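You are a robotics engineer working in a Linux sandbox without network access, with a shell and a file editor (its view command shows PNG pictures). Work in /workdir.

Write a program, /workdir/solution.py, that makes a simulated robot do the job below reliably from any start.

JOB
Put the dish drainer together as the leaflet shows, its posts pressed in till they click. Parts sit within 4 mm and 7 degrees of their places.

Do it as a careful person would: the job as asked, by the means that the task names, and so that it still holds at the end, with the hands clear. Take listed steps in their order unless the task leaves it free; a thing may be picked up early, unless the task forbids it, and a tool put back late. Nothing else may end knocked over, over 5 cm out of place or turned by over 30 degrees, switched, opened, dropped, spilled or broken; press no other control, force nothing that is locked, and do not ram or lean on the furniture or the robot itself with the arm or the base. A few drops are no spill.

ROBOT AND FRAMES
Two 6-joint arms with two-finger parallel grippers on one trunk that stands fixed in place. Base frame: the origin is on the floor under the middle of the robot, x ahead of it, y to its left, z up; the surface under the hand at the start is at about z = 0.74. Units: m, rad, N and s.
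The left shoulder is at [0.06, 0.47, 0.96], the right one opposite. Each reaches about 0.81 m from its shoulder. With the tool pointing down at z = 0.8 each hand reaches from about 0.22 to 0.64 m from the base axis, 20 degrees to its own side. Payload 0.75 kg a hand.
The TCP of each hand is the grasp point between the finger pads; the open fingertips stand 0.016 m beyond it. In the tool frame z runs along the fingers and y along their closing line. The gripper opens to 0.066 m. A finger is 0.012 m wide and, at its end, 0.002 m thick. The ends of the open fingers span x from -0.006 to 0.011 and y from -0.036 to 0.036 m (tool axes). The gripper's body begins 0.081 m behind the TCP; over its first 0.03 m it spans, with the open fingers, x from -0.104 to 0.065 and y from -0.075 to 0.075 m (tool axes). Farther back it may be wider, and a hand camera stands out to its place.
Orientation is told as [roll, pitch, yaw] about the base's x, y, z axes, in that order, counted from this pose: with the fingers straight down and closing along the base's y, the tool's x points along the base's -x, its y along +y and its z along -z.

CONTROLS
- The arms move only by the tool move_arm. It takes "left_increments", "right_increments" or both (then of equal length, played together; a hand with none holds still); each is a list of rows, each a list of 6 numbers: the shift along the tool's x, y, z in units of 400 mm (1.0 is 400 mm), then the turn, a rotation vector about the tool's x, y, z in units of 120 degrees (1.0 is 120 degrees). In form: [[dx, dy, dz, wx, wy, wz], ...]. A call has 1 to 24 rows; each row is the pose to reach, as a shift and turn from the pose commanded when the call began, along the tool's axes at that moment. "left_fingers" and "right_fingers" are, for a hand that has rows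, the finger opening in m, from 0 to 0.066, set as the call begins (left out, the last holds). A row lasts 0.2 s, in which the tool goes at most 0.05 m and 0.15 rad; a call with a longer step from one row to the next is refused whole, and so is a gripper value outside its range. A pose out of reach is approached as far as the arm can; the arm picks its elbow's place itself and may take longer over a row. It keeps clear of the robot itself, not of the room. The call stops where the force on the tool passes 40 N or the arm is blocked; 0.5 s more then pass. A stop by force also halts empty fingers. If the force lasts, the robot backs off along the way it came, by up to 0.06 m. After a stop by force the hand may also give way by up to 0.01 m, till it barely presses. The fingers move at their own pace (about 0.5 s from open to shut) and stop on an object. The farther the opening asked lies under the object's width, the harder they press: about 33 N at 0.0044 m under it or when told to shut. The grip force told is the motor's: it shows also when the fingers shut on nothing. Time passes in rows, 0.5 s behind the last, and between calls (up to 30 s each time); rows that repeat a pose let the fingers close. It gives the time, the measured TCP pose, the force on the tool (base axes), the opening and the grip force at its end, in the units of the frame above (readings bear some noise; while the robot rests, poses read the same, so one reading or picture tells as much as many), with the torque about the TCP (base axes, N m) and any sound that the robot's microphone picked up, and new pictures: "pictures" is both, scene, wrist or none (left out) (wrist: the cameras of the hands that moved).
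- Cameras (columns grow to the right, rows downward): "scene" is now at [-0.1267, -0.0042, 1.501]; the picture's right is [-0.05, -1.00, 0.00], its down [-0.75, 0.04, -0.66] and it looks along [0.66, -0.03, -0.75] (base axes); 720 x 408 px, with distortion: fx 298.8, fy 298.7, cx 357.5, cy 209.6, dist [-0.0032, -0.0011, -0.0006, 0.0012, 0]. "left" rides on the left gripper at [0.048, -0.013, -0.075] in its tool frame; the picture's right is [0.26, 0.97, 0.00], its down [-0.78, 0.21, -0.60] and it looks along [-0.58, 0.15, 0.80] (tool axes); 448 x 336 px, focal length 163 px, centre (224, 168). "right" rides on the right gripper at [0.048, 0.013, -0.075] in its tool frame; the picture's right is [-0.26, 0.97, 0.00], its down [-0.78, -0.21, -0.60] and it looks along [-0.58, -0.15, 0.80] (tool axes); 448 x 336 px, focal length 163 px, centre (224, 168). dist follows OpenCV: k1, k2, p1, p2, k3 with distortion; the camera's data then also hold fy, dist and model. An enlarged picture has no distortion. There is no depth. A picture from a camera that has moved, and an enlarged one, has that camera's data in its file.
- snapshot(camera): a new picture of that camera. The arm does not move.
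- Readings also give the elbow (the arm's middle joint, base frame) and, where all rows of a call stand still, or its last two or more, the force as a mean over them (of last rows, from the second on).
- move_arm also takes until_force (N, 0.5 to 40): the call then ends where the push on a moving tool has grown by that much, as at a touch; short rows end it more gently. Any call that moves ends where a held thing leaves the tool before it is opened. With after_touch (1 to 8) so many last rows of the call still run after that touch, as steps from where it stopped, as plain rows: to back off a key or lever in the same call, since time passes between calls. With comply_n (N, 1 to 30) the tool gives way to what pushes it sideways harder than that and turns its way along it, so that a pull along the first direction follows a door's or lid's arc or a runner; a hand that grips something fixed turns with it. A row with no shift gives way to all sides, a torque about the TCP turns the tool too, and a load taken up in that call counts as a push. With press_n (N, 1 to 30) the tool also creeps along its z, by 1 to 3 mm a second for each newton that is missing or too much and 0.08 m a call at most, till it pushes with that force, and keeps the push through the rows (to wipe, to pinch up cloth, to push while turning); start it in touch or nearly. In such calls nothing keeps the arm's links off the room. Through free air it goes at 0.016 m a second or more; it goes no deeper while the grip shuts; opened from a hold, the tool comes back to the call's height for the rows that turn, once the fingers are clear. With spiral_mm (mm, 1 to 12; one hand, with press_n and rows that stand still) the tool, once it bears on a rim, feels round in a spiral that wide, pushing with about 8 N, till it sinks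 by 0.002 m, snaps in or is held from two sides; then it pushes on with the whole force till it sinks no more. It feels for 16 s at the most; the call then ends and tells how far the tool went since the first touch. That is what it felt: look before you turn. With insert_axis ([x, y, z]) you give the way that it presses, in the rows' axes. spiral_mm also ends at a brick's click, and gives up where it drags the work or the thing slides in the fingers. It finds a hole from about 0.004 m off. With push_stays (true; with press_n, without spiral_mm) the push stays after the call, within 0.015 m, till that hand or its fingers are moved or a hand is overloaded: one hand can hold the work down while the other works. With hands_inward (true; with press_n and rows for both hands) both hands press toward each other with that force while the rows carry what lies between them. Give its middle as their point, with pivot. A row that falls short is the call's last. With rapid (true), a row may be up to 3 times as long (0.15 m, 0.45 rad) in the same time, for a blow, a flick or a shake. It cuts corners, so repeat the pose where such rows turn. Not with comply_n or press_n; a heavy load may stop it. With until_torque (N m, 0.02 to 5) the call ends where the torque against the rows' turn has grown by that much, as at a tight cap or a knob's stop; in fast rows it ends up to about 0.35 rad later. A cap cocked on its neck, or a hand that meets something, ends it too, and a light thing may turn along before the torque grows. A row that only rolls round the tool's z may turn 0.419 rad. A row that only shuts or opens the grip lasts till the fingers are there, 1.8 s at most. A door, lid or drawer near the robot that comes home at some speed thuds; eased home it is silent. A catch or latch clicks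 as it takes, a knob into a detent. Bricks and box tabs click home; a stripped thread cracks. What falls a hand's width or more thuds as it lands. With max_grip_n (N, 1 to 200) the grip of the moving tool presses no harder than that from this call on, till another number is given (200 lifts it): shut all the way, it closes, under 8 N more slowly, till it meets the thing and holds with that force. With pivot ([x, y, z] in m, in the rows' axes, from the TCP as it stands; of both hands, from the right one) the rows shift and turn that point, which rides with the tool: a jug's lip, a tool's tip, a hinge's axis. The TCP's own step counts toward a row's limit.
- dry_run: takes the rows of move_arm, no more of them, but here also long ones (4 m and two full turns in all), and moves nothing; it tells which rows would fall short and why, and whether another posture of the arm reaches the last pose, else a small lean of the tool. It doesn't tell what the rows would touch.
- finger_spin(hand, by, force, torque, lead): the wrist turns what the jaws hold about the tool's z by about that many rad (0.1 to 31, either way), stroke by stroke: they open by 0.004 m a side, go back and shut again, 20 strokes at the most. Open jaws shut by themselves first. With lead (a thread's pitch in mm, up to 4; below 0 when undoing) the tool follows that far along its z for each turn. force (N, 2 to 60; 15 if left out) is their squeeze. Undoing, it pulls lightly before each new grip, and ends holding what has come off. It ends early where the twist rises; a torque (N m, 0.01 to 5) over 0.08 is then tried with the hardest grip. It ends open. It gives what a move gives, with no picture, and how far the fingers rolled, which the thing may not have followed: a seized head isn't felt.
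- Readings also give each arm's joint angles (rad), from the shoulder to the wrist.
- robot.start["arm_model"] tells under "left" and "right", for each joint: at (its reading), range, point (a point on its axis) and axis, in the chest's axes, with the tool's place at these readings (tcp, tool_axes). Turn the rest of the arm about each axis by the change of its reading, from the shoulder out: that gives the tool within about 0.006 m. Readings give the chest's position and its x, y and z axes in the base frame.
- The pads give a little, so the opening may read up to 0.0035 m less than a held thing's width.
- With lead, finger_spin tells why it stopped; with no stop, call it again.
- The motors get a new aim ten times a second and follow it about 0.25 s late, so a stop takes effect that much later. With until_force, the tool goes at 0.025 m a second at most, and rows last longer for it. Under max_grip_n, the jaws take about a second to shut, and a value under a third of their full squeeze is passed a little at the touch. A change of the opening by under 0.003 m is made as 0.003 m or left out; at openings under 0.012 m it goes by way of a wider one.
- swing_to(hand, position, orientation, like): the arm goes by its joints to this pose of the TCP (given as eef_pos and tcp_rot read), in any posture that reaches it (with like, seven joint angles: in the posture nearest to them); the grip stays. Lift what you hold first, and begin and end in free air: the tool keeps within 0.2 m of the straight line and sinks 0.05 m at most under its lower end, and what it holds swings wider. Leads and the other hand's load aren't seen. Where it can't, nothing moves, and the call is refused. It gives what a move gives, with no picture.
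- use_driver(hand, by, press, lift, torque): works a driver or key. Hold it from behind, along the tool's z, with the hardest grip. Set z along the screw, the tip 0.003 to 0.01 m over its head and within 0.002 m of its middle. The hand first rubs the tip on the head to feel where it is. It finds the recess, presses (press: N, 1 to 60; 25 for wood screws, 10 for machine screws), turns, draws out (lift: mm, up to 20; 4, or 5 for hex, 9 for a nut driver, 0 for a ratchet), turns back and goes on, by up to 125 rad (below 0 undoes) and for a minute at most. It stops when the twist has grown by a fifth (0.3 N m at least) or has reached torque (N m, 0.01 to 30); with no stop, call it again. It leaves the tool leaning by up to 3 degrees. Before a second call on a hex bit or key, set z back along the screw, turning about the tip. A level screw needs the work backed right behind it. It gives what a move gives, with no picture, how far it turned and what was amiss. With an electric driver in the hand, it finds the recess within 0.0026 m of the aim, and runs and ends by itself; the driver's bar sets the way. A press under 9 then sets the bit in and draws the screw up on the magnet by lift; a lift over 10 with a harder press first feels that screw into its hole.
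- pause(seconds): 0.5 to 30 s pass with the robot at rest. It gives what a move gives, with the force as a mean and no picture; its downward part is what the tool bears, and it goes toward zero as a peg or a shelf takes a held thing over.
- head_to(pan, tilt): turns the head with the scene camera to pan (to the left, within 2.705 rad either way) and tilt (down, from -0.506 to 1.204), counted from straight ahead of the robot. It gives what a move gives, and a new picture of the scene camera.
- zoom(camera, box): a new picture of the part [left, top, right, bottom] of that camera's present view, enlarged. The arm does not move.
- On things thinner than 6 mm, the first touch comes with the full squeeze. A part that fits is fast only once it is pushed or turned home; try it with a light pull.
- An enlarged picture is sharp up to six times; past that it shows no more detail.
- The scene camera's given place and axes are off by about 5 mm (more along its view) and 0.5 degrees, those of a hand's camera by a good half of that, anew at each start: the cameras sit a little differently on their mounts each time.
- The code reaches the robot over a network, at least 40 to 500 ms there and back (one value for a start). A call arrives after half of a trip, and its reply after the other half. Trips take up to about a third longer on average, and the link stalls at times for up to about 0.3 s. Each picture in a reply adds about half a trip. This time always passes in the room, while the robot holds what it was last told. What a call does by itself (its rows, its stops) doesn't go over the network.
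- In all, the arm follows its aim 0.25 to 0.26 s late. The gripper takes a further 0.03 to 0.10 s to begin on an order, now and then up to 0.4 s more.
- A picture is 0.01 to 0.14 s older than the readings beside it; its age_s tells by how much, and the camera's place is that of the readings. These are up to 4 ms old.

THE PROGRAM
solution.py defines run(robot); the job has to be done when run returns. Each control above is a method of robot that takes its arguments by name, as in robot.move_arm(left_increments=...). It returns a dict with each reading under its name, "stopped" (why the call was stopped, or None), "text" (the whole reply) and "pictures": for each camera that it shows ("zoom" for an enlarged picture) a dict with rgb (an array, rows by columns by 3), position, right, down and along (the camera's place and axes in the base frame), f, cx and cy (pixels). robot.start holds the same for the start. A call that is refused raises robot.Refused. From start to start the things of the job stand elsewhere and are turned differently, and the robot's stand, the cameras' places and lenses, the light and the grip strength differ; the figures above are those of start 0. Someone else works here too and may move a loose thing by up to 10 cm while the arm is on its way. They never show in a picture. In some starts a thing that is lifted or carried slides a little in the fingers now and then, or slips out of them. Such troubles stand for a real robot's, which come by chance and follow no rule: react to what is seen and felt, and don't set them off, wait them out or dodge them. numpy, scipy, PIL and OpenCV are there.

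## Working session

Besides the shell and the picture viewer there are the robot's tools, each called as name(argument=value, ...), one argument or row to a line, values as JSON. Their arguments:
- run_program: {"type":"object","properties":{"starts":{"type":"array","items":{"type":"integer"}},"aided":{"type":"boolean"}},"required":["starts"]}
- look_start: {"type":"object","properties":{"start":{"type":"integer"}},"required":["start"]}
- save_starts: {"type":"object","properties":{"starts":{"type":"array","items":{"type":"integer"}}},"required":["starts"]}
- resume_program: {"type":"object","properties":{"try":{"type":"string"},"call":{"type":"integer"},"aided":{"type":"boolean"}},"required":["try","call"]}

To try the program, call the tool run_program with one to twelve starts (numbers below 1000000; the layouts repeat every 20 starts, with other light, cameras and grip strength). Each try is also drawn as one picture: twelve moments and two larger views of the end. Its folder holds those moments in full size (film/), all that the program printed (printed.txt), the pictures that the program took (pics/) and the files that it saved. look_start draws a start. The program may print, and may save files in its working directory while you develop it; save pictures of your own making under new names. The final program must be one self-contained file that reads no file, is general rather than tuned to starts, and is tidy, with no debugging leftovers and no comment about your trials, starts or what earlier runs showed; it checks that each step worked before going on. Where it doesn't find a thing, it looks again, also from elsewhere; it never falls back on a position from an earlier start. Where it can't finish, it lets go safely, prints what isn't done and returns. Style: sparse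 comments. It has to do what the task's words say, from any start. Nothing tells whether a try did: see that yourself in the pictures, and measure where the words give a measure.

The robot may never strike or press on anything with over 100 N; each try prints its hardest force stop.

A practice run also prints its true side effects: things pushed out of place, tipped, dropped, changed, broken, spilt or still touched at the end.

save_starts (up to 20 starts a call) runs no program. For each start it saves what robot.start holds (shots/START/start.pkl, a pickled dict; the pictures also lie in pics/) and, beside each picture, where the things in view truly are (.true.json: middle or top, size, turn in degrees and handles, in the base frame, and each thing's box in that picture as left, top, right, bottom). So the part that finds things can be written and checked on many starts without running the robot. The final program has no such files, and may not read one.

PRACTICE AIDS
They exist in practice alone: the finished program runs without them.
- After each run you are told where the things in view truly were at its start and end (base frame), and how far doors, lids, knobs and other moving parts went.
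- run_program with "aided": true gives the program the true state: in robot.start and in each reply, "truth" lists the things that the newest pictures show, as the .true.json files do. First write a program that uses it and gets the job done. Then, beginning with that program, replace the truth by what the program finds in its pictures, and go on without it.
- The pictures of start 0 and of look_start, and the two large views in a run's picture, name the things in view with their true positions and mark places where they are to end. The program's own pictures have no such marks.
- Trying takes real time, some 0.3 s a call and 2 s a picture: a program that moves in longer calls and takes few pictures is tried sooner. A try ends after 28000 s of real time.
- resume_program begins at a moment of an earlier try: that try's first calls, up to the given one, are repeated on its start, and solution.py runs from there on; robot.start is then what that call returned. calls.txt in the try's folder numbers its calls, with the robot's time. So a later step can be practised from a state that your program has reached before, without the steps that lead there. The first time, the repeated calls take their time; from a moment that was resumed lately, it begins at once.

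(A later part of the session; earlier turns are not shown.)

```bash
cd /workdir/dev; cat s5_plan.py s6_find.py d_log.py
```

```text
# ---------------------------------------------------------------- planning

class Seat:
    """A place in a host, or on the table; a part rises by `depth` mm before it is free of it."""

    def __init__(self, host, x, y, z, depth, yaw=0.0):
        self.host, self.pose, self.depth = host, flat(*mm(x, y, z), yaw), depth * MM


BACK = 0.05


class Room:
    """What a hand and its load have to keep clear of, as things stand."""

    def __init__(self, rig, arm, but=()):
        clouds, self.flats = [], list(rig.keep_out) + [np.array([[0, -a.out, 0, a.wall]]) for a in rig.arms.values()]
        for thing in rig.things:
            if thing.known and thing not in but and thing.holder is not arm:
                T = rig.where(thing)
                clouds.append(apply(T, thing.shape.cloud))
                self.flats += placed(T, thing.shape.flats)
        clouds += [apply(other.pose, Gripper.cloud(other.width)) for other in rig.arms.values() if arm and other is not arm]
        self.cloud = np.vstack(clouds + [np.zeros((0, 3))])

    def around(self, p, radius):
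        return self.cloud[norm(self.cloud - p) < radius]

    def floor(self, P):
        return min(P[:, 2].min() - TABLE, distance(P, self.flats))

    def clearance(self, T, width, load=None, cloud=None):
        """`load` is a shape and its pose in the tool's frame."""
        P = apply(inv(T), self.cloud if cloud is None else cloud)
        least = min(Gripper.distance(P, width), self.floor(apply(T, Gripper.outline(width))))
        if load:
            shape, held = load
            P = apply(inv(held), P)
            least = min(least, distance(P[norm(P - shape.middle) < 0.11], [shape.envelope]), self.floor(apply(T @ held, shape.hull)))
        return least


def crowding(clearance):
    return np.inf if clearance < 1.5 * MM else (max(9 * MM - clearance, 0) / (4 * MM)) ** 2


class Access:
    """What it costs each arm to hold a shape at a pose, by grasp and by turn of the shape's symmetry."""

    def __init__(self, rig, thing, pose, rise, grasps=None):
        self.grasps = grasps or thing.shape.grasps
        self.holds = np.array([thing.shape.turns @ g.pose for g in self.grasps])
        self.tools = pose @ self.holds
        self.lift = rise * pose[:3, 2]
        self.room = Room(rig, None, [thing])
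        self.near = self.room.around(pose[:3, 3], 0.3)
        self.own = thing.shape.cloud
        self.reach = {}
        for arm in rig.arms.values():
            stops = [self.tools, self.tools @ frame(-BACK * EZ), frame(self.lift) @ self.tools]
            self.reach[arm] = np.max([arm.comfort(T)[1] for T in stops], 0)
        self.fit = np.full(self.tools.shape[:2], np.nan)

    def check(self, f, s):
        g, T = self.grasps[f], self.tools[f, s]
        stops = ((T, g.opening), (along(T, -BACK / 2), g.opening), (along(T, -BACK), g.opening), (frame(self.lift) @ T, g.width))
        cost = 0.0
        for tool, width in stops:
            cost = max(cost, crowding(self.room.clearance(tool, width, cloud=self.near)))
            if np.isinf(cost):
                break
        self.fit[f, s] = cost

    def cost(self, arm):
        """Hopeful where the room has not been checked yet."""
        return self.reach[arm] + np.nan_to_num(self.fit, nan=0.0, posinf=np.inf)

    def checked(self, f, s):
        if not np.isnan(self.fit[f, s]):
            return True
        self.check(f, s)
        return False


class Planner(Rig):
    keep_out = ()
    PARK = (0.32, 0.46, 1.02)

    def other(self, arm):
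        return next(a for a in self.arms.values() if a is not arm)

    def load(self, arm):
        part = self.held(arm)
        return part and (part.shape, self.belief.value[part.name])

    def rating(self, arm, shape):
        """The grasps' own costs, raised where the hand's camera would not see the part's feet."""
        if shape not in arm.ratings:
            costs = []
            for g in shape.grasps:
                P = apply(inv(g.pose), shape.feet)
                seen = arm.whole.inside(arm.whole.pixels(apply(inv(arm.mount), P)), 8) & ~hidden(arm.mount[:3, 3], P, Gripper.fingers(g.width))
                fits = Gripper.distance(apply(inv(g.pose), shape.cloud), g.opening) > 3 * MM
                costs.append(g.cost + 1.2 * (1 - seen.mean()) + 1.5 * (not seen.any()) if fits else np.inf)
            arm.ratings[shape] = np.array(costs)
        return arm.ratings[shape]

    def direct(self, arm, shape, source, target):
        """The cheapest grasp that serves at both ends: (cost, grasp index, turn at the source)."""
        own = self.rating(arm, shape)
        while True:
            a, b = source.cost(arm), target.cost(arm)
            total = own + 0.6 * a.min(1) + b.min(1)
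            f = total.argmin()
            if np.isinf(total[f]) or (source.checked(f, a[f].argmin()) and target.checked(f, b[f].argmin())):
                return total[f], f, a[f].argmin()

    def easiest(self, arm, access):
        """The cheapest way to hold the shape there: (cost, grasp index, turn)."""
        own = np.array([g.cost for g in access.grasps])[:, None]
        while True:
            total = own + access.cost(arm)
            f, s = np.unravel_index(total.argmin(), total.shape)
            if np.isinf(total[f, s]) or access.checked(f, s):
                return total[f, s], f, s

    def lifted(self, arm, q, height, load):
        """Joints that put the hand and its load above `height`, drawn in as far as the reach needs."""
        T = arm.true(q)
        low = apply(T, Gripper.outline(arm.width))[:, 2].min()
        if load:
            low = min(low, apply(T @ load[1], load[0].hull)[:, 2].min())
        if low >= height:
            return q
        T = raised(T, height - low)
        inward = unit((arm.chain.shoulder - T[:3, 3]) * (1, 1, 0))
        for k in range(30):
            q, far = arm.joints(frame(0.005 * k * inward) @ T)
            if far < 0.59:
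                break
        return q

    def route(self, arm, goal, width, margin):
        """Joint waypoints to `goal` by the lowest way that is clear."""
        room, load = Room(self, arm), self.load(arm)
        ends = [(arm.true(q)[:3, 3], room.clearance(arm.true(q), width, load)) for q in (arm.q, goal)]
        best = None
        for height in TABLE + np.array([0, 0.05, 0.07, 0.09, 0.11, 0.13, 0.15, 0.18, 0.22]):
            stops = [arm.q, self.lifted(arm, arm.q, height, load), self.lifted(arm, goal, height, load), goal]
            short = 0.0
            for q0, q1 in zip(stops, stops[1:]):
                for q in self.joint_line(arm, q0, q1, 0.02) if q0 is not q1 else []:
                    T = arm.true(q)
                    need = min([margin] + [c - 1.5 * MM + 0.2 * norm(T[:2, 3] - p[:2]) for p, c in ends])
                    short = max(short, need - room.clearance(T, width, load))
            if best is None or short < max(best[0] - MM, 1e-9):
                best = short, stops
            if short <= 0:
                break
        note("  route", arm.name, "h %.2f short %.1f" % (height, best[0] / MM))  # DEV
        if best[0] > 0.6 * margin:
            raise Trouble("there is no clear way for the %s hand" % arm.name)
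        return best[1]

    def travel(self, arm, T, width=None, margin=0.022):
        stops = self.route(arm, arm.joints(T)[0], max(arm.width, width or 0), margin)
        path = [q for q0, q1 in zip(stops, stops[1:]) if q0 is not q1 for q in self.joint_line(arm, q0, q1)]
        stopped = self.follow(arm, path, width=width)
        if stopped:
            raise Trouble("the %s hand was stopped on its way" % arm.name)

    def parking(self, arm):
        return frame(np.array(self.PARK) * (1, arm.out, 1), DOWN)

    def aimed(self, arm, eye, target):
        """The easiest pose that has the hand's camera at `eye`, looking past the fingers at `target`."""
        ray, way = unit(np.array([-0.12, 0, 1])), unit(target - eye)
        R = Rotation.align_vectors([way], [ray])[0].as_matrix()
        poses = np.array([frame(eye, rot(a * way) @ R) @ frame(-arm.mount[:3, 3]) for a in np.arange(12) * np.pi / 6])
        q, cost = arm.comfort(poses)
        cost = cost + 0.3 * q[:, 5] ** 2
        return poses[cost.argmin()] if np.isfinite(cost.min()) else None

    def go(self, arm, T, margin=0.022):
        if norm(arm.pose[:3, 3] - T[:3, 3]) > 0.04 or norm(gap(arm.pose, T)[3:]) > 0.15:
            self.travel(arm, T, margin=margin)


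# ---------------------------------------------------------------- finding things

def moved_edges(T, E):
    return np.c_[apply(T, E[:, :3]), E[:, 3:6] @ T[:3, :3].T, E[:, 6:9] @ T[:3, :3].T, E[:, 9:]]


def on_table(P):
    return (P[..., 0] > 0.17) & (P[..., 0] < 0.8) & (np.abs(P[..., 1]) < 0.66)


def scan(view, edges, shape, rests, keep):
    """The places on the table where a shape's edges meet most of the picture's."""
    radius = norm(shape.hull - shape.middle).max()
    centre = view.on_level((view.w / 2, view.h / 2), TABLE)[0]
    per_metre = view.f / norm(centre - view.pose[:3, 3])
    spread = min((4, 8, 16), key=lambda s: abs(np.log(s / per_metre / max(0.006, 0.07 * radius))))
    grid = np.mgrid[0:view.w:0.7 * spread, 0:view.h:0.7 * spread].reshape(2, -1).T
    back, found = inv(view.pose), []
    for rest, period in rests:
        middle = apply(rest, shape.middle)
        places = view.on_level(grid, middle[2])
        places = places[on_table(places) & (view.rays(grid)[:, 2] < -0.2)]
        if not len(places):
            continue
        at = places.mean(0)
        shifts = ((places - at) @ back[:3, :3].T).astype(np.float32)
        for yaw in np.linspace(0, period, int(period * radius * per_metre / spread / 1.3) + 1, endpoint=False):
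            T = flat(*at, yaw) @ frame(-middle) @ rest
            sight = Sight(view, edges, lambda x: back @ T)
            if sight.prepare(None) < 10:
                continue
            rows = slice(None, None, 1 + len(sight.E) // 110)
            P = apply(back @ T, sight.E[rows, :3]).astype(np.float32)
            score = sight.evidence(view.pixels(P + shifts[:, None]), spread, rows) / len(P)
            for _ in range(2):
                k = score.argmax()
                found.append((score[k], frame(places[k] - at) @ T))
                score[norm(places - places[k]) < 0.025] = -1
    best = []
    for score, T in sorted(found, key=lambda c: -c[0]):
        if len(best) < keep and all(norm(apply(T, shape.hull) - apply(U, shape.hull)).max() > 0.025 for _, U in best):
            best.append((score, T))
    return best


class Finder(Planner):
    def outline(self, thing):
        """The edges of a thing and of what stands in it."""
        members = [(t.shape, self.belief.value[t.name]) for t in self.things if t.holder is thing]
        members.append((thing.shape, np.eye(4)))
        solids = [placed(T, shape.solids) for shape, T in members]

        def edges(eye):
            parts = [moved_edges(T, shape.visible(apply(inv(T), eye))) for shape, T in members]
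            return np.vstack([E[~hidden(eye, E[:, :3], sum(solids[:k] + solids[k + 1:], []))] for k, E in enumerate(parts)])
        return edges

    def family(self, thing):
        return [t for t in self.things if thing in t.chain()]

    def overview(self):
        return [self.zoom("scene", [(x, y + s, TABLE) for x in (0.25, 0.72) for s in (-0.25, 0.25)], 0.0) for y in (0.33, 0.0, -0.33)]

    def candidates(self, thing, views, rests, loose):
        edges, shape, found = self.outline(thing), thing.shape, []
        rough = sorted(((score, T, view) for view in views for score, T in scan(view, edges, shape, rests, 5)), key=lambda c: -c[0])
        for _, T, view in rough[:6]:
            def pose(x, T=T):
                return nudged(T @ frame(shape.middle), x) @ frame(-shape.middle)
            sight = Sight(view, edges, lambda x: inv(view.pose) @ pose(x), self.blockers(view, self.family(thing)))
            fit = Fit([sight], loose).search([8, 4, 2], 2000).refine()
            shown = fit.count / len(edges(apply(inv(pose(fit.x)), view.pose[:3, 3])))
            found.append((fit.support * min(1.0, 0.4 + shown), pose(fit.x)))
            note("  cand", thing.name, "%.2f" % _, found[-1][1][:3, 3], "%.0f" % (yaw_of(found[-1][1]) / DEG), fit)  # DEV
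        return sorted(found, key=lambda c: -c[0])

    def locate(self, thing, views, fallen=False):
        """Looks for a thing on the table, and confirms it in a closer picture."""
        shape, camera = thing.shape, views[0].camera
        large = bool(shape.floors)
        loose = spread_of((8, 8, 3), (0.5, 0.5, 3)) if large else spread_of((8, 8, 6), (7, 7, 6))
        for view in views:
            view.pose = self.eye(camera)
        for support, T in self.candidates(thing, views, shape.rests(fallen), loose)[:2]:
            if support < 0.7 * shape.trust:
                break
            saved = self.belief.snapshot()
            if large:
                eye = self.eye(camera)[:3, 3]
                p = eye + (T[:3, 3] - eye) * (TABLE - eye[2]) / (T[2, 3] - eye[2])
                self.put(thing, flat(*p, yaw_of(T)), spread_of((15, 15, 0.3), (0.05, 0.05, 2)))
            else:
                self.put(thing, T, spread_of(6, 4))
            if self.observe([self.zoom(camera, self.hull(thing))], thing):
                for member in self.family(thing):
                    member.known = True
                return True
            self.belief.restore(saved)
        for member in self.family(thing):
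            member.known = False
        return False

    def free_arms(self, p):
        return sorted((a for a in self.arms.values() if not self.held(a)), key=lambda a: norm(a.chain.shoulder - p))

    def confirm(self, thing, arm=None):
        """Whether the thing is about where it is believed, as seen from above and by the arm's camera."""
        views = [self.zoom(camera, self.hull(thing)) for camera in ["scene"] + ([arm.name] if arm else [])]
        if thing.shape.floors:
            return self.observe(views, thing, self.play(thing, (1, 1, 0), (0, 0, 0.3)), self.play(thing, (8, 8, 0), (0, 0, 3)))
        return self.observe(views, thing, self.play(thing, 0.7, 0.7), self.play(thing, 4, 4))

    def peer(self, arm, target):
        """Brings the hand's camera to look down at `target` from its own side."""
        T = self.aimed(arm, target + 0.14 * unit((arm.chain.shoulder - target) * (1, 1, 0)) + (1.06 - target[2]) * EZ, target)
        if T is not None:
            self.go(arm, T, 0.04)
        return T is not None

    def look_closer(self, thing):
        target = self.hull(thing).mean(0)
        for arm in self.free_arms(target):
            seen = self.peer(arm, target) and self.confirm(thing, arm)
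            self.go(arm, self.parking(arm), 0.04)
            if seen:
                return True
        return False

    def search(self, thing):
        """Looks all over the table, from above and then with the hands' cameras."""
        last = self.hull(thing).mean(0)
        fallen = thing.grasp is not None
        if self.locate(thing, self.overview(), fallen):
            return
        spots = [np.array([x, y, TABLE]) for x in (0.33, 0.52) for y in (-0.38, -0.13, 0.13, 0.38)]
        for spot in sorted(spots, key=lambda p: norm(p - last)):
            for arm in self.free_arms(spot)[:1]:
                self.go(self.other(arm), self.parking(self.other(arm)), 0.04)
                area = spot + corners((-0.16, -0.16, 0), (0.16, 0.16, 0.05))
                if self.peer(arm, spot) and self.locate(thing, [self.zoom(arm.name, area)], fallen):
                    return self.go(arm, self.parking(arm), 0.04)
        raise Trouble("the %s was not found" % thing.name)


import pickle,time,traceback
np.set_printoptions(precision=2,suppress=True,linewidth=200)
NOTES=[]
def note(*a):
    t=' '.join('s%.2f n%d x%.1f'%(x.support,x.count,norm(x.x/np.where(x.sigma>0,x.sigma,1))) if isinstance(x,Fit) else str(x) for x in a)
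    NOTES.append('%4d %s'%(len(LOG.log)-1+OFFSET if LOG else 0,t))
    if not t.startswith(' ') and not t.startswith('FETCH') and not t.startswith('DELI') or not LOG: print(NOTES[-1])
LOG=None
class Logged:
    def __init__(s,r): s.r=r; s.start=r.start; s.Refused=r.Refused; s.log=[('start',{},r.start,None)]; s.rig=None; s.truth=r.start.get('truth')
    def __getattr__(s,name):
        def f(**k):
            st=(dict(s.rig.belief.value),{t.name:(t.holder and t.holder.name,t.known) for t in s.rig.things})
            r=getattr(s.r,name)(**k)
            if r.get('truth') and r.get('pictures'): s.truth=r['truth']
            s.log.append((name,k,r,st))
            odd=[l for l in r['text'].split('\n') if name=='move_arm' and not l.startswith(('left','right','clock','chest','head','stops so far','hardest press','stopped in'))]
            if odd or r.get('stopped'): note(' TEXT',r.get('stopped'),odd)
            return r
        return f
    def save(s):
        pickle.dump(s.log,open('log.pkl','wb')); open('notes.txt','w').write('\n'.join(NOTES)+'\n')
def main(job): job.assemble()
import io,types
class _P(pickle.Pickler):
    def persistent_id(s,o):
        if isinstance(o,type) and globals().get(o.__name__) is o and o.__module__==Job.__module__: return ('c',o.__name__)
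        if o is LOG: return ('log',)
        if isinstance(o,View): o.cache={}
class _U(pickle.Unpickler):
    def persistent_load(s,p): return LOG if p[0]=='log' else globals()[p[1]]
def checkpoint(job):
    if LOG: _P(open('state_%d.pkl'%(len(LOG.log)-1+OFFSET),'wb')).dump(job)
OFFSET=0; RESUME=None
def run(robot):
    global LOG,OFFSET
    LOG=Logged(robot); t=time.process_time()
    try:
        if RESUME:
            import glob
            job=_U(open('/workdir/runs/%s/state_%d.pkl'%RESUME,'rb')).load(); OFFSET=RESUME[1]
        else: job=Job(LOG)
        LOG.rig=job; main(job)
    except Exception: note('ERROR',' | '.join(l.strip() for l in traceback.format_exc().split('\n') if l.startswith('  File') or not l.startswith(' '))[-300:])
    finally: note('cpu %.0f calls %d'%(time.process_time()-t,len(LOG.log))); LOG.save()
```

```bash
cd /workdir/dev; cat s7_job.py
```

```text
# ---------------------------------------------------------------- handling parts

class Handler(Finder):
    def views_of(self, arm, near, wide):
        return [self.zoom(arm.name, near, 0.012), self.zoom("scene", wide)]

    def grip_play(self, part, shift_mm, turn_deg):
        """A covariance for a held part that moves about the pads, by amounts along the tool's axes."""
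        L = np.eye(6)
        L[:3, 3:] = np.cross(np.eye(3), self.foot(part) - part.grasp.pad).T
        return L @ np.diag(spread_of(shift_mm, turn_deg) ** 2) @ L.T

    def foot(self, part):
        return self.belief.value[part.name][:3, 3]

    def seat_pose(self, seat):
        return self.where(seat.host) @ seat.pose

    def tool_for(self, part, seat, turn, height):
        return self.seat_pose(seat) @ frame(height * EZ) @ turn @ inv(self.belief.value[part.name])

    def standing(self, part, seat):
        """How far the part is off the seat: sideways at its foot, in height, and in tilt."""
        D = inv(self.seat_pose(seat)) @ self.where(part)
        ends = part.shape.hull[part.shape.hull[:, 2] < 4 * MM] if part.shape.folds < 4 else np.zeros((1, 3))
        side = min(norm((apply(D, ends) - apply(turn, ends))[:, :2]).max() for turn in part.shape.turns)
        return side, D[2, 3], tilt_of(D)

    def sits(self, part, seat, height=0.004):
        return (np.array(self.standing(part, seat)) < (0.004, height, 6.5 * DEG)).all()

    def follow_host(self, views, host):
        if host and not self.observe(views, host, self.play(host, (0.5, 0.5, 0.1), (0, 0, 0.2)), self.play(host, (4, 4, 0.1), (0, 0, 2))):
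            raise Trouble("the %s has been moved" % host.name, host)

    def approach(self, arm, part, grasp, hold):
        """Hovers before the part and measures it; False if it stands elsewhere than planned."""
        planned, host = self.hull(part), part.holder
        hover = along(self.where(part) @ hold, -BACK)
        self.travel(arm, hover, 0.066 if Room(self, arm).clearance(hover, 0.066) > 0.012 else max(grasp.opening, 0.03))
        views = self.views_of(arm, planned, np.vstack([planned, self.hull(host)]) if host else planned)
        self.follow_host(views[1:], host)
        if not self.observe(views, part, self.play(part, 1, 1), self.play(part, 5, 5)):
            raise Trouble("the %s is not where it was" % part.name, part)
        return norm(self.hull(part) - planned).max() < 0.012

    def withdraw(self, arm, grasp):
        self.relax(arm)
        self.grip(arm, grasp.opening, 3)
        self.glide(arm, along(arm.pose, -BACK), grasp.pad, 0.02, 0.006)

    def take_hold(self, arm, part, grasp, hold):
        T, pad = self.where(part) @ hold, frame(grasp.pad)
        self.grip(arm, grasp.opening, 2)
        if self.glide(arm, along(T, -0.025), grasp.pad) or norm(arm.force) < 12:
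            self.glide(arm, T, grasp.pad, 0.009, 0.002)
        miss = arm.miss(T, grasp.pad)
        if norm(miss[:3]) < 5 * MM:
            self.grip(arm, 0.0, 5)
        note("  grip %.1f" % (arm.width / MM), miss[:3] / MM, miss[3:] / DEG)  # DEV
        if not max(grasp.width - 4.5 * MM, 0.8 * MM) < arm.width < grasp.width + 3 * MM:
            self.withdraw(arm, grasp)
            raise Trouble("the hand did not get hold of the %s" % part.name, part)
        off = untwist(inv(arm.pose @ pad) @ T @ pad) * (1, 0, 1, 0, 1, 0)
        self.put(part, arm.pose @ pad @ twist(off) @ inv(hold @ pad), np.zeros(6), arm)
        part.grasp = grasp
        self.belief.loosen(part.name, self.grip_play(part, (1.2, 0.5, 1.2), 2.0))

    def release(self, part, seat):
        """Lets go of a part that is borne by the seat."""
        arm, T, S = part.holder, self.where(part), self.seat_pose(seat)
        if self.sits(part, seat, 0.008):
            T = min(S @ part.shape.turns, key=lambda U: norm(gap(U, T)[3:]))
        self.put(part, T, spread_of((0.8, 0.8, 1.5), 1.0), seat.host)
        part.seat = seat if seat.host else None
        self.withdraw(arm, part.grasp)
        if not self.confirm(part, arm):
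            raise Trouble("the %s is not seen in its place" % part.name, part)
        note("PLACED", part.name, np.array(self.standing(part, seat)) / (MM, MM, DEG))  # DEV

    def comes_along(self, arm, seat):
        """Whether the seat's host has been lifted off the table."""
        host, saved, before = seat.host, self.belief.snapshot(), self.seat_pose(seat)
        views = self.views_of(arm, apply(before, corners(mm(-70, -70, 0), mm(70, 70, 25))), self.hull(host))
        seen = self.observe(views, host, self.play(host, (2, 2, 6), (2, 2, 1), seat.pose[:3, 3]))
        moved = gap(before, self.seat_pose(seat))
        note("  host moved", moved[:3] / MM, moved[3:] / DEG)  # DEV
        self.belief.restore(saved)
        return not seen or moved[2] > 2.5 * MM

    def draw_out(self, part):
        """Lifts the part out of its seat in short steps, and puts it back if it binds there."""
        arm, seat, foot = part.holder, part.seat, self.foot(part)
        self.relax(arm)
        start, axis = arm.pose, self.seat_pose(seat)[:3, 2]
        drag, checks = 5.5, [0.012, seat.depth + 0.006]
        for _ in range(20 + int(seat.depth / 0.002)):
            miss = arm.miss(start, foot)
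            height = -miss[:3] @ axis
            note("  draw h %.1f" % (height / MM), miss[:2] / MM, miss[3:] / DEG, arm.force, arm.lead * 1e3)  # DEV
            if height > checks[0] or (-arm.force[2] > drag and height > 0.005):
                if self.comes_along(arm, seat):
                    break
                drag, checks = max(drag, 1 - arm.force[2]), [h for h in checks if h > height]
                if not checks:
                    part.seat = None
                    return
            wish = 0.6 * miss
            wish[:3] += axis * (0.6 * height + 0.004)
            if self.nudge(arm, arm.step_for(wish, foot), 2):
                break
        self.sink(arm, start, foot)
        self.release(part, seat)
        raise Trouble("the %s binds in its seat" % part.name, part)

    def look_at_seat(self, part, seat):
        arm = part.holder
        near = np.vstack([self.hull(part), apply(self.seat_pose(seat), corners(mm(-45, -55, 15), mm(45, 55, 15)))])
        views = self.views_of(arm, near, near) + [self.zoom(self.other(arm).name, near)]
        self.follow_host(views, seat.host)
        if not self.observe(views, part, self.grip_play(part, (0.5, 0.2, 0.5), 1.0), self.grip_play(part, (4, 0.5, 4), (5, 8, 5)),
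                            self.grip_play(part, (6, 0.5, 6), (12, 20, 8))):
            raise Trouble("the %s is not seen in the hand" % part.name, part)
        note("  standing", np.array(self.standing(part, seat)) / (MM, MM, DEG))  # DEV

    def feed(self, part, seat, turn):
        """Lowers the part onto its seat's mouth, steering its foot; True once it has sunk in."""
        arm, borne = part.holder, 0
        span = 0.0 if part.shape.folds > 2 else norm(part.shape.feet[:, :2]).max()
        steer = spread_of(0.3, (4, 4, 0.3 * MM / max(span, 0.003) / DEG))
        for k in range(30):
            foot = self.foot(part)
            miss = arm.miss(self.tool_for(part, seat, turn, seat.depth), foot)
            over, off, bears = -miss[2], norm(miss[:2]) + span * abs(miss[5]), arm.force[2] > 4.5
            note("  feed over %.1f off %.1f" % (over / MM, off / MM), miss[:2] / MM, miss[3:] / DEG, arm.force, arm.lead * 1e3)  # DEV
            if over < -0.0045:
                return True
            borne += bears
            if borne > 9:
                break
            if bears and borne == 3:
                self.look_at_seat(part, seat)
                continue
            step = (1.0 if bears else 0.45) * arm.step_for(miss * (1, 1, 0, 1, 1, 1), foot, steer * (1, 1, 20, 1, 1, 1), (2e-3, 1e-5, 1e-5, 0.02, 0.02, 0.02))
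            if not bears and (over < 0 or off < 1.2 * MM + 0.25 * over + 0.1 * MM * k):
                step += arm.step_for(np.r_[-1.5 * MM * EZ, 0, 0, 0], foot)
            if self.nudge(arm, step, 2):
                break
        return False

    def sink(self, arm, T, point):
        """Lowers the tool's `point` till it is borne, which should be with the tool at T."""
        self.relax(arm)
        for _ in range(int(norm(arm.miss(T, point)[:3]) / 0.005) + 8):
            miss = arm.miss(T, point)
            note("  sink h %.1f" % (-miss[2] / MM), miss[:2] / MM, miss[3:] / DEG, arm.force)  # DEV
            if arm.force[2] > (4.5 if -miss[2] < 0.004 else 9) or miss[2] > 0.003:
                break
            wish = 0.4 * miss
            wish[2] = np.clip(0.6 * miss[2], -0.008, -0.002)
            if self.nudge(arm, arm.step_for(wish, point), 2):
                break

    def press(self, arm, point, clicks):
        """Pushes the tool's `point` straight down till a further click is heard or the fingers slide."""
        start = apply(arm.pose, point)
        for _ in range(14):
            note("  press", (apply(arm.pose, point) - start) / MM, arm.force, arm.lead * 1e3)  # DEV
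            if self.clicks > clicks or arm.force[2] > 33 or norm(apply(arm.pose, point) - start) > 0.0045:
                break
            if self.push(arm, point, np.r_[0.6 * arm.force[:2], -4]):
                break
        return self.clicks > clicks

    def insert(self, part, seat, turn, click):
        """Puts the held part into the seat; a post is pressed home if `click`, and else left loose."""
        arm, clicks = part.holder, self.clicks
        self.travel(arm, self.tool_for(part, seat, turn, seat.depth + 0.018))
        for _ in range(4):
            self.look_at_seat(part, seat)
            self.glide(arm, self.tool_for(part, seat, turn, seat.depth + 0.008), self.foot(part), 0.008, 0.002)
            if not seat.depth:
                break
            if self.feed(part, seat, turn):
                self.look_at_seat(part, seat)
                if self.sits(part, seat, seat.depth - 0.003):
                    break
            self.relax(arm)
            self.glide(arm, raised(arm.pose, 0.014), self.foot(part))
        else:
            raise Trouble("the %s does not go in" % part.name, part)
        if part.shape.pokes and not click:
            self.glide(arm, self.tool_for(part, seat, turn, 0.005), self.foot(part), 0.003, 0.002)
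        else:
            self.sink(arm, self.tool_for(part, seat, turn, 0.0), self.foot(part))
        if click:
            self.press(arm, self.foot(part), clicks)
        part.clicked = self.clicks > clicks
        self.release(part, seat)

    def poke(self, post):
        """Presses a post that stands loose in its socket home from above."""
        access = Access(self, post, self.where(post), 0.01, post.shape.pokes)
        cost, f, s, arm = min((self.easiest(arm, access) + (arm,) for arm in self.arms.values()), key=lambda o: o[0])
        note("POKE", post.name, arm.name, cost, f)  # DEV
        if np.isinf(cost):
            raise Trouble("no hand reaches the head of the %s" % post.name)
        grasp, hold, clicks = access.grasps[f], access.holds[f, s], self.clicks
        self.park(self.other(arm))
        if self.approach(arm, post, grasp, hold):
            T = self.where(post) @ hold
            self.grip(arm, grasp.opening, 5)
            self.glide(arm, raised(T, 0.007), grasp.pad, 0.012, 0.0015)
            self.sink(arm, T, grasp.pad)
            post.clicked = self.press(arm, grasp.pad, clicks)
            self.relax(arm)
            self.glide(arm, along(raised(arm.pose, 0.01), -0.03), grasp.pad, 0.015, 0.006)


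# ---------------------------------------------------------------- the job

class Job(Handler):
    def __init__(self, robot):
        super().__init__(robot)
        self.base = self.add("base", Base())
        self.hoop_board, self.post_board = self.add("hoop board", HoopBoard()), self.add("post board", PostBoard())
        self.cup, self.dish = self.add("cutlery cup", Cup()), self.add("sponge dish", Dish())
        self.racks = {}
        hoops = self.stock("hoop", Hoop(), [Seat(self.hoop_board, *p, 10, 26) for p in HoopBoard.HOOPS])
        dividers = self.stock("divider", Divider(), [Seat(self.post_board, *p, 10, 17) for p in PostBoard.DIVIDERS])
        posts = self.stock("post", Post(), [Seat(self.post_board, *p, 12, 16) for p in PostBoard.POSTS])
        self.steps = [
            (hoops, [Seat(self.base, *p, Base.FLOOR, 18) for p in Base.HOOPS]),
            ([self.dish], [Seat(self.base, *Base.PEGS, Base.FLOOR, 12)]),
            ([self.cup], [Seat(self.base, *Base.WELL, Base.FLOOR, 14)]),
            (dividers, [Seat(self.cup, 0, y, 4, 76) for y in Cup.SLOTS]),
            (posts, [Seat(self.base, *p, 11, 13) for p in Base.POSTS])]
        self.places = {part: seats for parts, seats in self.steps for part in parts}

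    def add(self, name, shape):
        thing = Thing(name, shape)
        self.belief.put(name, np.eye(4), np.zeros(6))
        self.things.append(thing)
        return thing

    def stock(self, name, shape, seats):
        parts = [self.add("%s %d" % (name, k + 1), shape) for k in range(len(seats))]
        for part, seat in zip(parts, seats):
            part.holder, part.seat, self.racks[part] = seat.host, seat, seats
            self.belief.put(part.name, seat.pose, spread_of((0.7, 0.7, 0.3), 1.0))
        return parts

    def survey(self):
        arms = list(self.arms.values())
        self.send({arm: arm.rows(self.joint_line(arm, arm.q, arm.joints(self.parking(arm))[0])) for arm in arms}, width=0.066)
        self.scene = View(self.take(self.robot.head_to(pan=0.0, tilt=0.95))["pictures"]["scene"])
        views = self.overview()
        for thing in (self.base, self.cup, self.post_board, self.dish, self.hoop_board):
            self.locate(thing, views)
        if not self.base.known:
            self.search(self.base)
        self.fence()
        for arm in arms:
            self.calibrate(arm)
            self.park(arm)

    def fence(self):
        """Keeps the hands off the wall on the left and off the leaflet behind the base."""
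        left = self.arms["left"]
        if self.hoop_board.known:
            left.wall = max(left.wall, self.hull(self.hoop_board)[:, 1].max() + 0.07)
        far, y = self.hull(self.base)[:, 0].max() + 0.015, self.where(self.base)[1, 3]
        self.keep_out = [solid([(far + d + 0.42 * z, y + s, TABLE + z) for d in (0, 0.3) for s in (-0.2, 0.35) for z in (0, 0.28)])]

    def calibrate(self, arm):
        """Learns the arm's joint offsets from pictures of the base taken in different postures."""
        self.calibrate_fingers(arm)
        for k, (yaw, lean, side) in enumerate(((0, 0, 0), (-60, 25, 0), (60, 20, -50), (0, 25, 40))):
            base = self.where(self.base)
            way = base[:3, 3] - arm.chain.shoulder
            out = np.arctan2(way[1], way[0])
            tip = out + side * DEG * arm.out
            R = rot(lean * DEG * np.array([np.sin(tip), -np.cos(tip), 0])) @ rot((out + yaw * DEG * arm.out) * EZ) @ DOWN
            gaze = R @ unit((-0.33, 0, 1))
            height = 0.19 if k == 0 else 0.15
            T = frame(base[:3, 3] + gaze * (height + 0.05) / gaze[2] - R @ arm.mount[:3, 3], R)
            T[2, 3] = TABLE + height
            while np.isinf(arm.comfort(T)[1]) and norm(T[:2, 3] - arm.chain.shoulder[:2]) > 0.3:
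                T[:2, 3] -= 0.01 * unit(T[:2, 3] - arm.chain.shoulder[:2])
            while Room(self, arm).clearance(T, 0.066) < 0.035 and T[2, 3] < 1.0:
                T = raised(T, 0.01)
            if np.isfinite(arm.comfort(T)[1]):
                self.travel(arm, T, margin=0.035)
                self.observe([self.zoom(arm.name, self.hull(self.base))], self.base, self.play(self.base, (0.2, 0.2, 0), 0))

    def park(self, arm):
        """Takes the hand aside, to where its camera sees the base from the side."""
        x, y, z = self.where(self.base)[:3, 3]
        T = self.aimed(arm, np.array([min(x - 0.08, 0.38), np.clip(y + arm.out * 0.36, -0.42, 0.42), 1.03]), np.array([x, y, z + 0.03]))
        self.go(arm, self.parking(arm) if T is None else T)

    def vacant(self, part, seats):
        return [s for s in seats if not any(t.seat is s for t in self.things if t is not part)]

    def done(self, part):
        return part.known and part.seat in self.places[part] and (part.clicked if part.shape.pokes else self.sits(part, part.seat))

    def table_spots(self, part):
        """Bare places on the table near the middle, where the part fits upright."""
        view, room = self.overview()[1], Room(self, None, [part])
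        shoulders = np.array([arm.chain.shoulder for arm in self.arms.values()])
        low, high = part.shape.hull.min(0), part.shape.hull.max(0)
        patch = np.array([(x, y, 0) for x in np.linspace(low[0] - 0.01, high[0] + 0.01, 7) for y in np.linspace(low[1] - 0.01, high[1] + 0.01, 9)])

        def colours(P):
            uv = view.project(P)
            return view.logs()[tuple(uv[view.inside(uv)].astype(int).T[::-1])]
        bare = np.median(colours(apply(self.where(self.base), frame_edges(176, 121, 0)[:, :3])), 0)
        spots = []
        for x, y in sorted(np.mgrid[0.24:0.6:0.015, -0.3:0.3:0.03].reshape(2, -1).T, key=lambda p: norm(shoulders[:, :2] - p).max()):
            for yaw in np.arange(0, np.pi, np.pi / 4):
                P = apply(flat(x, y, TABLE, yaw), patch)
                tint = colours(P) - bare
                plain = len(tint) == len(P) and tint.mean(1).min() > -0.55 and np.ptp(tint, axis=1).max() < 0.25
                if plain and distance(P, room.flats) > 0.002 and all(norm(s.pose[:2, 3] - (x, y)) > 0.04 or yaw_of(s.pose) != yaw for s in spots):
                    spots.append(Seat(None, x / MM, y / MM, TABLE / MM, 0, yaw))
            if len(spots) > 11:
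                break
        return spots

    def stops(self, part, seat):
        """The seat, then the places where the part can stand on its way there, each with the cost of going on."""
        yield seat, 0.0
        stages = self.vacant(part, self.racks[part] + self.places[part]) if part in self.racks else self.table_spots(part)
        target = self.access(part, seat)
        for stage in stages:
            if stage not in (seat, part.seat) and (part.shape.pokes or stage not in self.places[part]):
                between = self.access(part, stage)
                onward = min(self.direct(arm, part.shape, between, target)[0] for arm in self.arms.values())
                if np.isfinite(onward):
                    yield stage, onward + 1.5

    def access(self, part, seat, grasps=None):
        return Access(self, part, self.seat_pose(seat), seat.depth + 0.018, grasps)

    def plan(self, part, seat):
        """The cheapest way to pick the part up for the seat: (cost, grasp index, turn, arm)."""
        source = Access(self, part, self.where(part), part.seat.depth + 0.012 if part.seat else 0.02)
        best = (np.inf,)
        for stop, onward in self.stops(part, seat):
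            target = self.access(part, stop)
            for arm in self.arms.values():
                cost, f, s = self.direct(arm, part.shape, source, target)
                if cost + onward < best[0]:
                    best = cost + onward, f, s, arm
            if best[0] < 2.5:
                break
        return best

    def fetch(self, parts, seat):
        for part in parts:
            cost, *choice = self.plan(part, seat)
            if choice:
                break
        else:
            raise Trouble("no hand can bring the %s to its place" % part.name)
        (f, s, arm), shape, clicks = choice, part.shape, self.clicks
        grasp = shape.grasps[f]
        hold = shape.turns[s] @ grasp.pose
        note("FETCH", part.name, arm.name, "%.2f lean %.0f" % (cost, np.arccos(-(self.where(part) @ hold)[2, 2]) / DEG), grasp.pose[:3, 3] / MM)  # DEV
        self.park(self.other(arm))
        if not self.approach(arm, part, grasp, hold):
            return
        try:
            self.take_hold(arm, part, grasp, hold)
            if shape.pokes and self.clicks > clicks:
                part.clicked = True
                return self.release(part, part.seat)
            if part.seat:
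                self.draw_out(part)
        except Trouble:
            self.rating(arm, shape)[f] += 0.5
            raise
        self.glide(arm, raised(arm.pose, 0.012), self.foot(part), 0.012, 0.004)

    def deliver(self, part, seat):
        """Puts the held part into the seat, or somewhere to be gripped anew."""
        arm, grasp, best = part.holder, copy.copy(part.grasp), (np.inf,)
        grasp.pose, grasp.cost = inv(self.belief.value[part.name]), 0.0
        for stop, onward in self.stops(part, seat):
            cost, _, s = self.easiest(arm, self.access(part, stop, [grasp]))
            if cost + onward < best[0]:
                best = cost + onward, stop, part.shape.turns[s]
            if best[0] < 2.5:
                break
        note("DELIVER", part.name, "%.2f" % best[0], best[1:] and best[1] is seat)  # DEV
        if np.isinf(best[0]):
            raise Trouble("the %s cannot be brought to its place" % part.name, part)
        self.park(self.other(arm))
        self.insert(part, *best[1:], click=bool(part.shape.pokes) and best[1] is seat)

    def advance(self, parts, seats):
        """One move towards filling the first open seat."""
        seat = next(s for s in seats if not any(p.seat is s and self.done(p) for p in parts))
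        todo = sorted((p for p in parts if not self.done(p)),
                      key=lambda p: (not isinstance(p.holder, Arm), p.seat is not seat, norm(self.where(p)[:3, 3] - self.where(self.base)[:3, 3])))
        part = todo[0]
        if isinstance(part.holder, Arm):
            self.deliver(part, seat)
        elif part.shape.pokes and part.seat is seat and self.sits(part, seat, 0.006):
            self.poke(part)
        else:
            self.fetch(todo[:1] if part.seat is seat else todo, seat)

    def recover(self, thing):
        """Finds a thing again: where it was, in a seat nearby, or anywhere on the table."""
        if thing.known and (self.confirm(thing) or self.look_closer(thing)):
            return
        last = self.where(thing)
        for seat in self.vacant(thing, self.racks.get(thing, []) + self.places.get(thing, [])):
            if seat.host.known and norm(self.seat_pose(seat)[:2, 3] - last[:2, 3]) < 0.015:
                self.put(thing, self.seat_pose(seat), spread_of((1, 1, 3), 2), seat.host)
                thing.seat = seat
                if self.confirm(thing) or self.look_closer(thing):
                    return
        self.put(thing, last, spread_of(5, 5))
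        thing.known, thing.clicked, thing.seat = False, False, None
        self.search(thing)
        note("FOUND", thing.name, self.where(thing)[:3, 3], rotvec(self.where(thing)[:3, :3]) / DEG)  # DEV

    def regroup(self, doubted):
        """Takes the hands aside and checks the doubted things and all that stands free."""
        for arm in self.arms.values():
            self.go(arm, self.parking(arm), 0.04)
        for thing in self.things:
            if not isinstance(thing.holder, Arm) and (thing.holder is None or thing in doubted):
                self.recover(thing)

    def fill(self, parts, seats):
        source = self.where(parts[0])[:3, 3]
        shoulder = min((arm.chain.shoulder for arm in self.arms.values()), key=lambda p: norm(p - source))
        seats = sorted(seats, key=lambda s: -norm(self.seat_pose(s)[:3, 3] - shoulder))
        doubted, troubles = [t for t in self.things if not t.known], 0
        for _ in range(12 + 8 * len(parts)):
            try:
                if doubted:
                    self.regroup(doubted)
                    doubted = []
                if all(map(self.done, parts)):
                    return
                checkpoint(self)  # DEV
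                self.advance(parts, seats)
            except Trouble as trouble:
                note("TROUBLE", trouble)  # DEV
                doubted, troubles = doubted + [trouble.thing], troubles + 1
                if troubles > 3 + len(parts):
                    raise
        raise Trouble("the step takes too many moves")

    def assemble(self):
        if not self.base.known:  # DEV
            self.survey()
        for _ in range(2):
            for parts, seats in self.steps:
                self.fill(parts, seats)
            self.regroup(list(self.places))
            if all(map(self.done, self.places)):
                break


def run(robot):
    Job(robot).assemble()
```

```bash
cd /workdir/dev; cat b2.py off.py nn.py; ls ../runs/022_start10 | head -40; python nn.py 022:10 | tail -30
```

```text
# offline planner check from true layouts
from off import *
import json
import off
def setup(n):
    st=pickle.load(open(f'/workdir/shots/{n}/start.pkl','rb')); j=Job(Fake(st))
    tr={}
    for f in glob.glob(f'/workdir/shots/{n}/pics/*.true.json'):
        d=json.load(open(f)); d=d if isinstance(d,list) else d.get('things',d.get('truth'))
        for t in d: tr[(t['name'],tuple(t['centre']))]=t
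    N=lambda s:[t for t in tr.values() if s in t['name']]
    z=np.zeros(6)
    j.put(j.base,tp(N('drainer')[0]),z); j.put(j.cup,tp(N('cutlery')[0]),z); j.put(j.dish,tp(N('sponge')[0]),z)
    h=N('plate hoop'); c=np.mean([t['centre'] for t in h],0); j.put(j.hoop_board,flat(c[0],c[1],.74,h[0]['yaw']*DEG),z)
    d=N('divider'); c=np.mean([t['centre'] for t in d],0); j.put(j.post_board,flat(c[0],c[1],.74,d[0]['yaw']*DEG)@frame(mm(88,47,0)),z)
    for t in j.things: t.known=True
    for a in j.arms.values(): a.q=a.joints(frame(np.array(j.PARK)*(1,a.out,1),DOWN))[0]
    j.fence()
    return j
out=[]
def lean(T): return np.arccos(-T[2,2])/DEG
class J(Job):
    def follow(s,arm,path,**k):
        arm.q=path[-1]
        if k.get('width') is not None: arm.width=k['width']
    def overview(s): s.scene.camera='scene'; return [s.scene]*3
    def zoom(s,*a): return None
    def observe(s,*a): return True
    def take_hold(s,arm,part,g,hold):
        T=s.where(part)@hold; arm.q=arm.joints(T)[0]; arm.width=g.width
        s.put(part,s.where(part),np.zeros(6),arm); part.grasp=g
        out.append(' '+part.name[0]+':'+arm.name[0].upper()+'%.0f'%lean(T)+('w' if g.width<.004 and part in(s.cup,s.dish) else ''))
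    def draw_out(s,part):
        arm=part.holder; arm.q=arm.joints(raised(arm.pose,part.seat.depth+.006))[0]; part.seat=None
    def glide(s,arm,T,*a): arm.q=arm.joints(T)[0]; return True
    def sink(s,arm,T,*a): arm.q=arm.joints(T)[0]
    def feed(s,part,seat,turn): part.holder.q=part.holder.joints(s.tool_for(part,seat,turn,seat.depth-.005))[0]; return True
    def grip(s,arm,w,rows=0): arm.width=w
    def press(s,arm,p,c):
        if s.held(arm) and POKE: return False
        if not s.held(arm): out.append('!'+arm.name[0].upper()+'%.0f'%lean(arm.pose))
        s.clicks+=1; return True
    def release(s,part,seat):
        if seat not in s.places[part] or part.shape.pokes and not part.clicked and not POKE: out.append('>'+(seat.host.name[0] if seat.host else str(seat.pose[:2,3])))
        Job.release(s,part,seat)
def quiet(*a):
    NOTES.append(' '.join(map(str,a)))
    if a[0]=='TROUBLE': out.append(' ?'+str(a[1]))
off.note=quiet
POKE='p' in sys.argv
if __name__=='__main__':
  for n in [int(a) for a in sys.argv[1:] if a.isdigit()]:
    j=setup(n); j.__class__=J; out.clear(); t=time.time()
    try: j.assemble()
    except Trouble as e: out.append(' !!'+str(e))
    print(n,''.join(out),'%.0fs'%(time.time()-t),flush=True)
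  if 'v' in sys.argv: print('\n'.join(NOTES))
# offline helpers: exec the program parts into one namespace
import pickle,glob,sys,numpy as np,cv2,time
from u import folder,load,pics,save,tile,draw,indexed
src=''.join(open('/workdir/dev/'+f).read() for f in ('s1_core.py','s2_models.py','s3_belief.py','s4_rig.py','s5_plan.py','s6_find.py','s7_job.py','d_log.py'))
open('/tmp/prog.py','w').write(src); exec(compile(src,'/tmp/prog.py','exec'),globals())
np.set_printoptions(precision=2,suppress=True,linewidth=200)
class Fake:
    def __init__(s,start): s.start=start
def replay(L,upto=None,job=None):
    """job with the logged belief at each call; views by call index"""
    g=job or Job(Fake(L[0][2])); out={}; by={t.name:t for t in g.things}; by.update(g.arms)
    for i,(n,k,r,v) in enumerate(L):
        if upto is not None and i>upto: break
        if 'left_eef_pos' in r: g.take(r)
        if v:
            g.belief.value.update(v[0])
            for name,(h,kn) in v[1].items(): by[name].holder=by.get(h); by[name].known=kn
        if 'scene' in r.get('pictures',{}): g.scene=View(r['pictures']['scene'])
        for c,p in r.get('pictures',{}).items():
            out[i if i else c]=g.view(k['camera'] if c=='zoom' else c,p)
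    return g,out
def overlay(g,view,things,s=2):
    view.pose=g.eye(view.camera); S=[]
    for t in things:
        T=inv(view.pose)@g.where(t); S.append(Sight(view,t.shape.visible,lambda x,T=T:T,g.blockers(view,[t])))
    return draw(S,np.zeros(1),s)
def bright(v,s=1):
    im=v.rgb.astype(float); im=255*(im/np.percentile(im,99.5)).clip(0,1)**0.65
    return cv2.resize(im.astype(np.uint8),None,fx=s,fy=s,interpolation=cv2.INTER_CUBIC)
def gba(fits,keys,iters=4,reach=2,prior=2.):
    for it in range(iters):
        H=np.eye(len(keys))/prior**2; g=np.zeros(len(keys)); back=[]
        for f in fits:
            f.refine((reach,reach))
            As=[];Bs=[];ds=[];ws=[]
            for s in f.seen():
                A=(s.jacobian(f.x,f.sigma)*s.normal[:,:,None]).sum(1)
                T=s.place(f.x); eye=inv(T)[:3,3]; idx=s.E[:,11].astype(int)
                B=np.zeros((len(A),len(keys)))
                for j,k in enumerate(keys):
                    G[k]+=1e-3; E=s.raw(eye); G[k]-=1e-3
                    B[:,j]=((s.view.pixels(apply(T,E[idx,:3]))-s.uv)*s.normal).sum(1)/1e-3
                d,c=s.offsets(reach); As.append(A);Bs.append(B);ds.append(d);ws.append(c/(1+(d/(.4*reach))**2)**2)
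            if not As: continue
            A,B,d,w=np.vstack(As),np.vstack(Bs),np.concatenate(ds),np.concatenate(ws)
            Haa=np.linalg.inv(A.T@(A*w[:,None])+np.eye(A.shape[1])); Hab=A.T@(B*w[:,None])
            back.append((f,Haa@Hab))
            H+=B.T@(B*w[:,None])-Hab.T@Haa@Hab; g+=B.T@(w*d)-Hab.T@Haa@(A.T@(w*d)-f.x/np.where(f.sigma>0,f.sigma,1))
        dz=np.linalg.solve(H,g)
        for f,M in back: f.x=f.x-(M@dz)*f.sigma
        for k,z in zip(keys,dz): G[k]+=z
    sd=np.sqrt(np.diag(np.linalg.inv(H)))
    print(' '.join('%s=%.2f(%.2f)'%(k,G[k],s) for k,s in zip(keys,sd)),'support',np.array([f.support for f in fits]))
def multi(views,shape,T0,sig,others=(),vs=(0.7,0.25)):
    def vis(eye):
        E=indexed(shape.edges)(eye)
        return E if isinstance(shape,Hoop) else E[~hidden(eye,E[:,:3],shape.solids)]
    S=[]
    for k,v in enumerate(views):
        s=Sight(v,vis,lambda x,k=k,v=v:inv(nudged(v.pose,x[6+6*k:12+6*k]))@nudged(T0,x[:6]),placed(inv(v.pose),list(v.solids)+list(others)))
        s.raw=shape.edges; S.append(s)
    f=Fit(S,np.r_[sig,np.concatenate([spread_of(*vs) if v.camera!='scene' else spread_of(.5,.05) for v in views])])
    f.T=lambda: nudged(T0,f.x[:6])
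    return f
def tp(t): return flat(*t['centre'][:2],t['foot_top_z'][0],t['yaw']*DEG)
def at_call(run,idx,_c={}):
    """job (belief as updated after the looks) and view at an absolute call index; handles resumed runs"""
    d=folder(run)
    if _c.get('run')!=run: _c.update(run=run,L=load(run))
    L=_c['L']; f=sorted(glob.glob(d+'/state_*.pkl'),key=lambda s:int(s.split('_')[-1][:-4]))
    o=int(f[0].split('_')[-1][:-4]) if 'arm_model' not in L[0][2] or L[0][2].get('clock',0)>0 else 0
    i=idx-o; g,V=replay([('x',{},{},None)]+L[1:],i,_U(open(f[0],'rb')).load()) if o else replay(L,i)
    j=next((k for k in range(i+1,len(L)) if L[k][0]!='zoom'),len(L)-1); g.belief.value.update(L[j][3][0])
    g.by={t.name:t for t in g.things}; g.by.update(g.arms)
    for name,(h,kn) in L[j][3][1].items(): g.by[name].holder=g.by.get(h); g.by[name].known=kn
    v=V.get(i)
    if v: v.pose=g.eye(v.camera)
    return g,v
import sys,re,glob
sys.path.insert(0,'/workdir/dev')
def folder(r):
    a,_,b=r.partition(':'); return sorted(glob.glob('/workdir/runs/%s_start%s'%(a,b or '*')))[0]
lo=int(sys.argv[2]) if len(sys.argv)>2 else 0; hi=int(sys.argv[3]) if len(sys.argv)>3 else 10**9
for l in open(folder(sys.argv[1])+'/notes.txt'):
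    m=re.match(r'\s*(\d+) ',l)
    if m and not lo<=int(m.group(1))<=hi or ' route ' in l and 'short 0.0' in l: continue
    l=re.sub(r'\[[^\]\[a-z]*\]',lambda m:'['+' '.join('%.1f'%float(x) for x in m.group(0)[1:-1].split())+']' if ',' not in m.group(0) and ':' not in m.group(0) and ' cand ' not in l else m.group(0),l)
    print(re.sub(r' +',' ',l).strip().replace("'",""))
calls.txt
film
film.png
log.pkl
notes.txt
pics
printed.txt
solution.py
state_110.pkl
state_139.pkl
state_165.pkl
state_195.pkl
state_223.pkl
state_255.pkl
state_280.pkl
state_315.pkl
state_32.pkl
state_341.pkl
state_371.pkl
state_386.pkl
state_412.pkl
state_425.pkl
state_451.pkl
state_481.pkl
state_523.pkl
state_551.pkl
state_57.pkl
state_592.pkl
state_598.pkl
state_601.pkl
state_604.pkl
state_607.pkl
state_610.pkl
state_613.pkl
state_616.pkl
state_85.pkl
596 see base [scene] 0 s0.70 n329 x0.8
597 see hoop board [scene] 0 s0.76 n351 x0.8
598 see post board [scene] 0 s0.68 n260 x1.2
598 TROUBLE no hand can bring the post 4 to its place
599 see base [scene] 0 s0.70 n329 x0.7
600 see hoop board [scene] 0 s0.75 n351 x0.3
601 see post board [scene] 0 s0.68 n259 x1.1
601 TROUBLE no hand can bring the post 4 to its place
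602 see base [scene] 0 s0.69 n328 x0.8
603 see hoop board [scene] 0 s0.76 n351 x0.3
604 see post board [scene] 0 s0.67 n259 x1.0
604 TROUBLE no hand can bring the post 4 to its place
605 see base [scene] 0 s0.70 n330 x0.6
606 see hoop board [scene] 0 s0.76 n351 x0.3
607 see post board [scene] 0 s0.68 n259 x1.0
607 TROUBLE no hand can bring the post 4 to its place
608 see base [scene] 0 s0.70 n328 x0.7
609 see hoop board [scene] 0 s0.76 n351 x0.3
610 see post board [scene] 0 s0.67 n259 x1.0
610 TROUBLE no hand can bring the post 4 to its place
611 see base [scene] 0 s0.70 n329 x0.7
612 see hoop board [scene] 0 s0.75 n351 x0.2
613 see post board [scene] 0 s0.67 n259 x1.1
613 TROUBLE no hand can bring the post 4 to its place
614 see base [scene] 0 s0.69 n328 x0.7
615 see hoop board [scene] 0 s0.76 n351 x0.3
616 see post board [scene] 0 s0.66 n259 x1.0
616 TROUBLE no hand can bring the post 4 to its place
616 ERROR ", line 2054, in run | File "solution.py", line 2034, in main | File "solution.py", line 2002, in assemble | File "solution.py", line 1989, in fill | File "solution.py", line 1950, in advance | File "solution.py", line 1903, in fetch | <run_path>.Trouble: no hand can bring the post 4 to its place |
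616 cpu 244 calls 617
```

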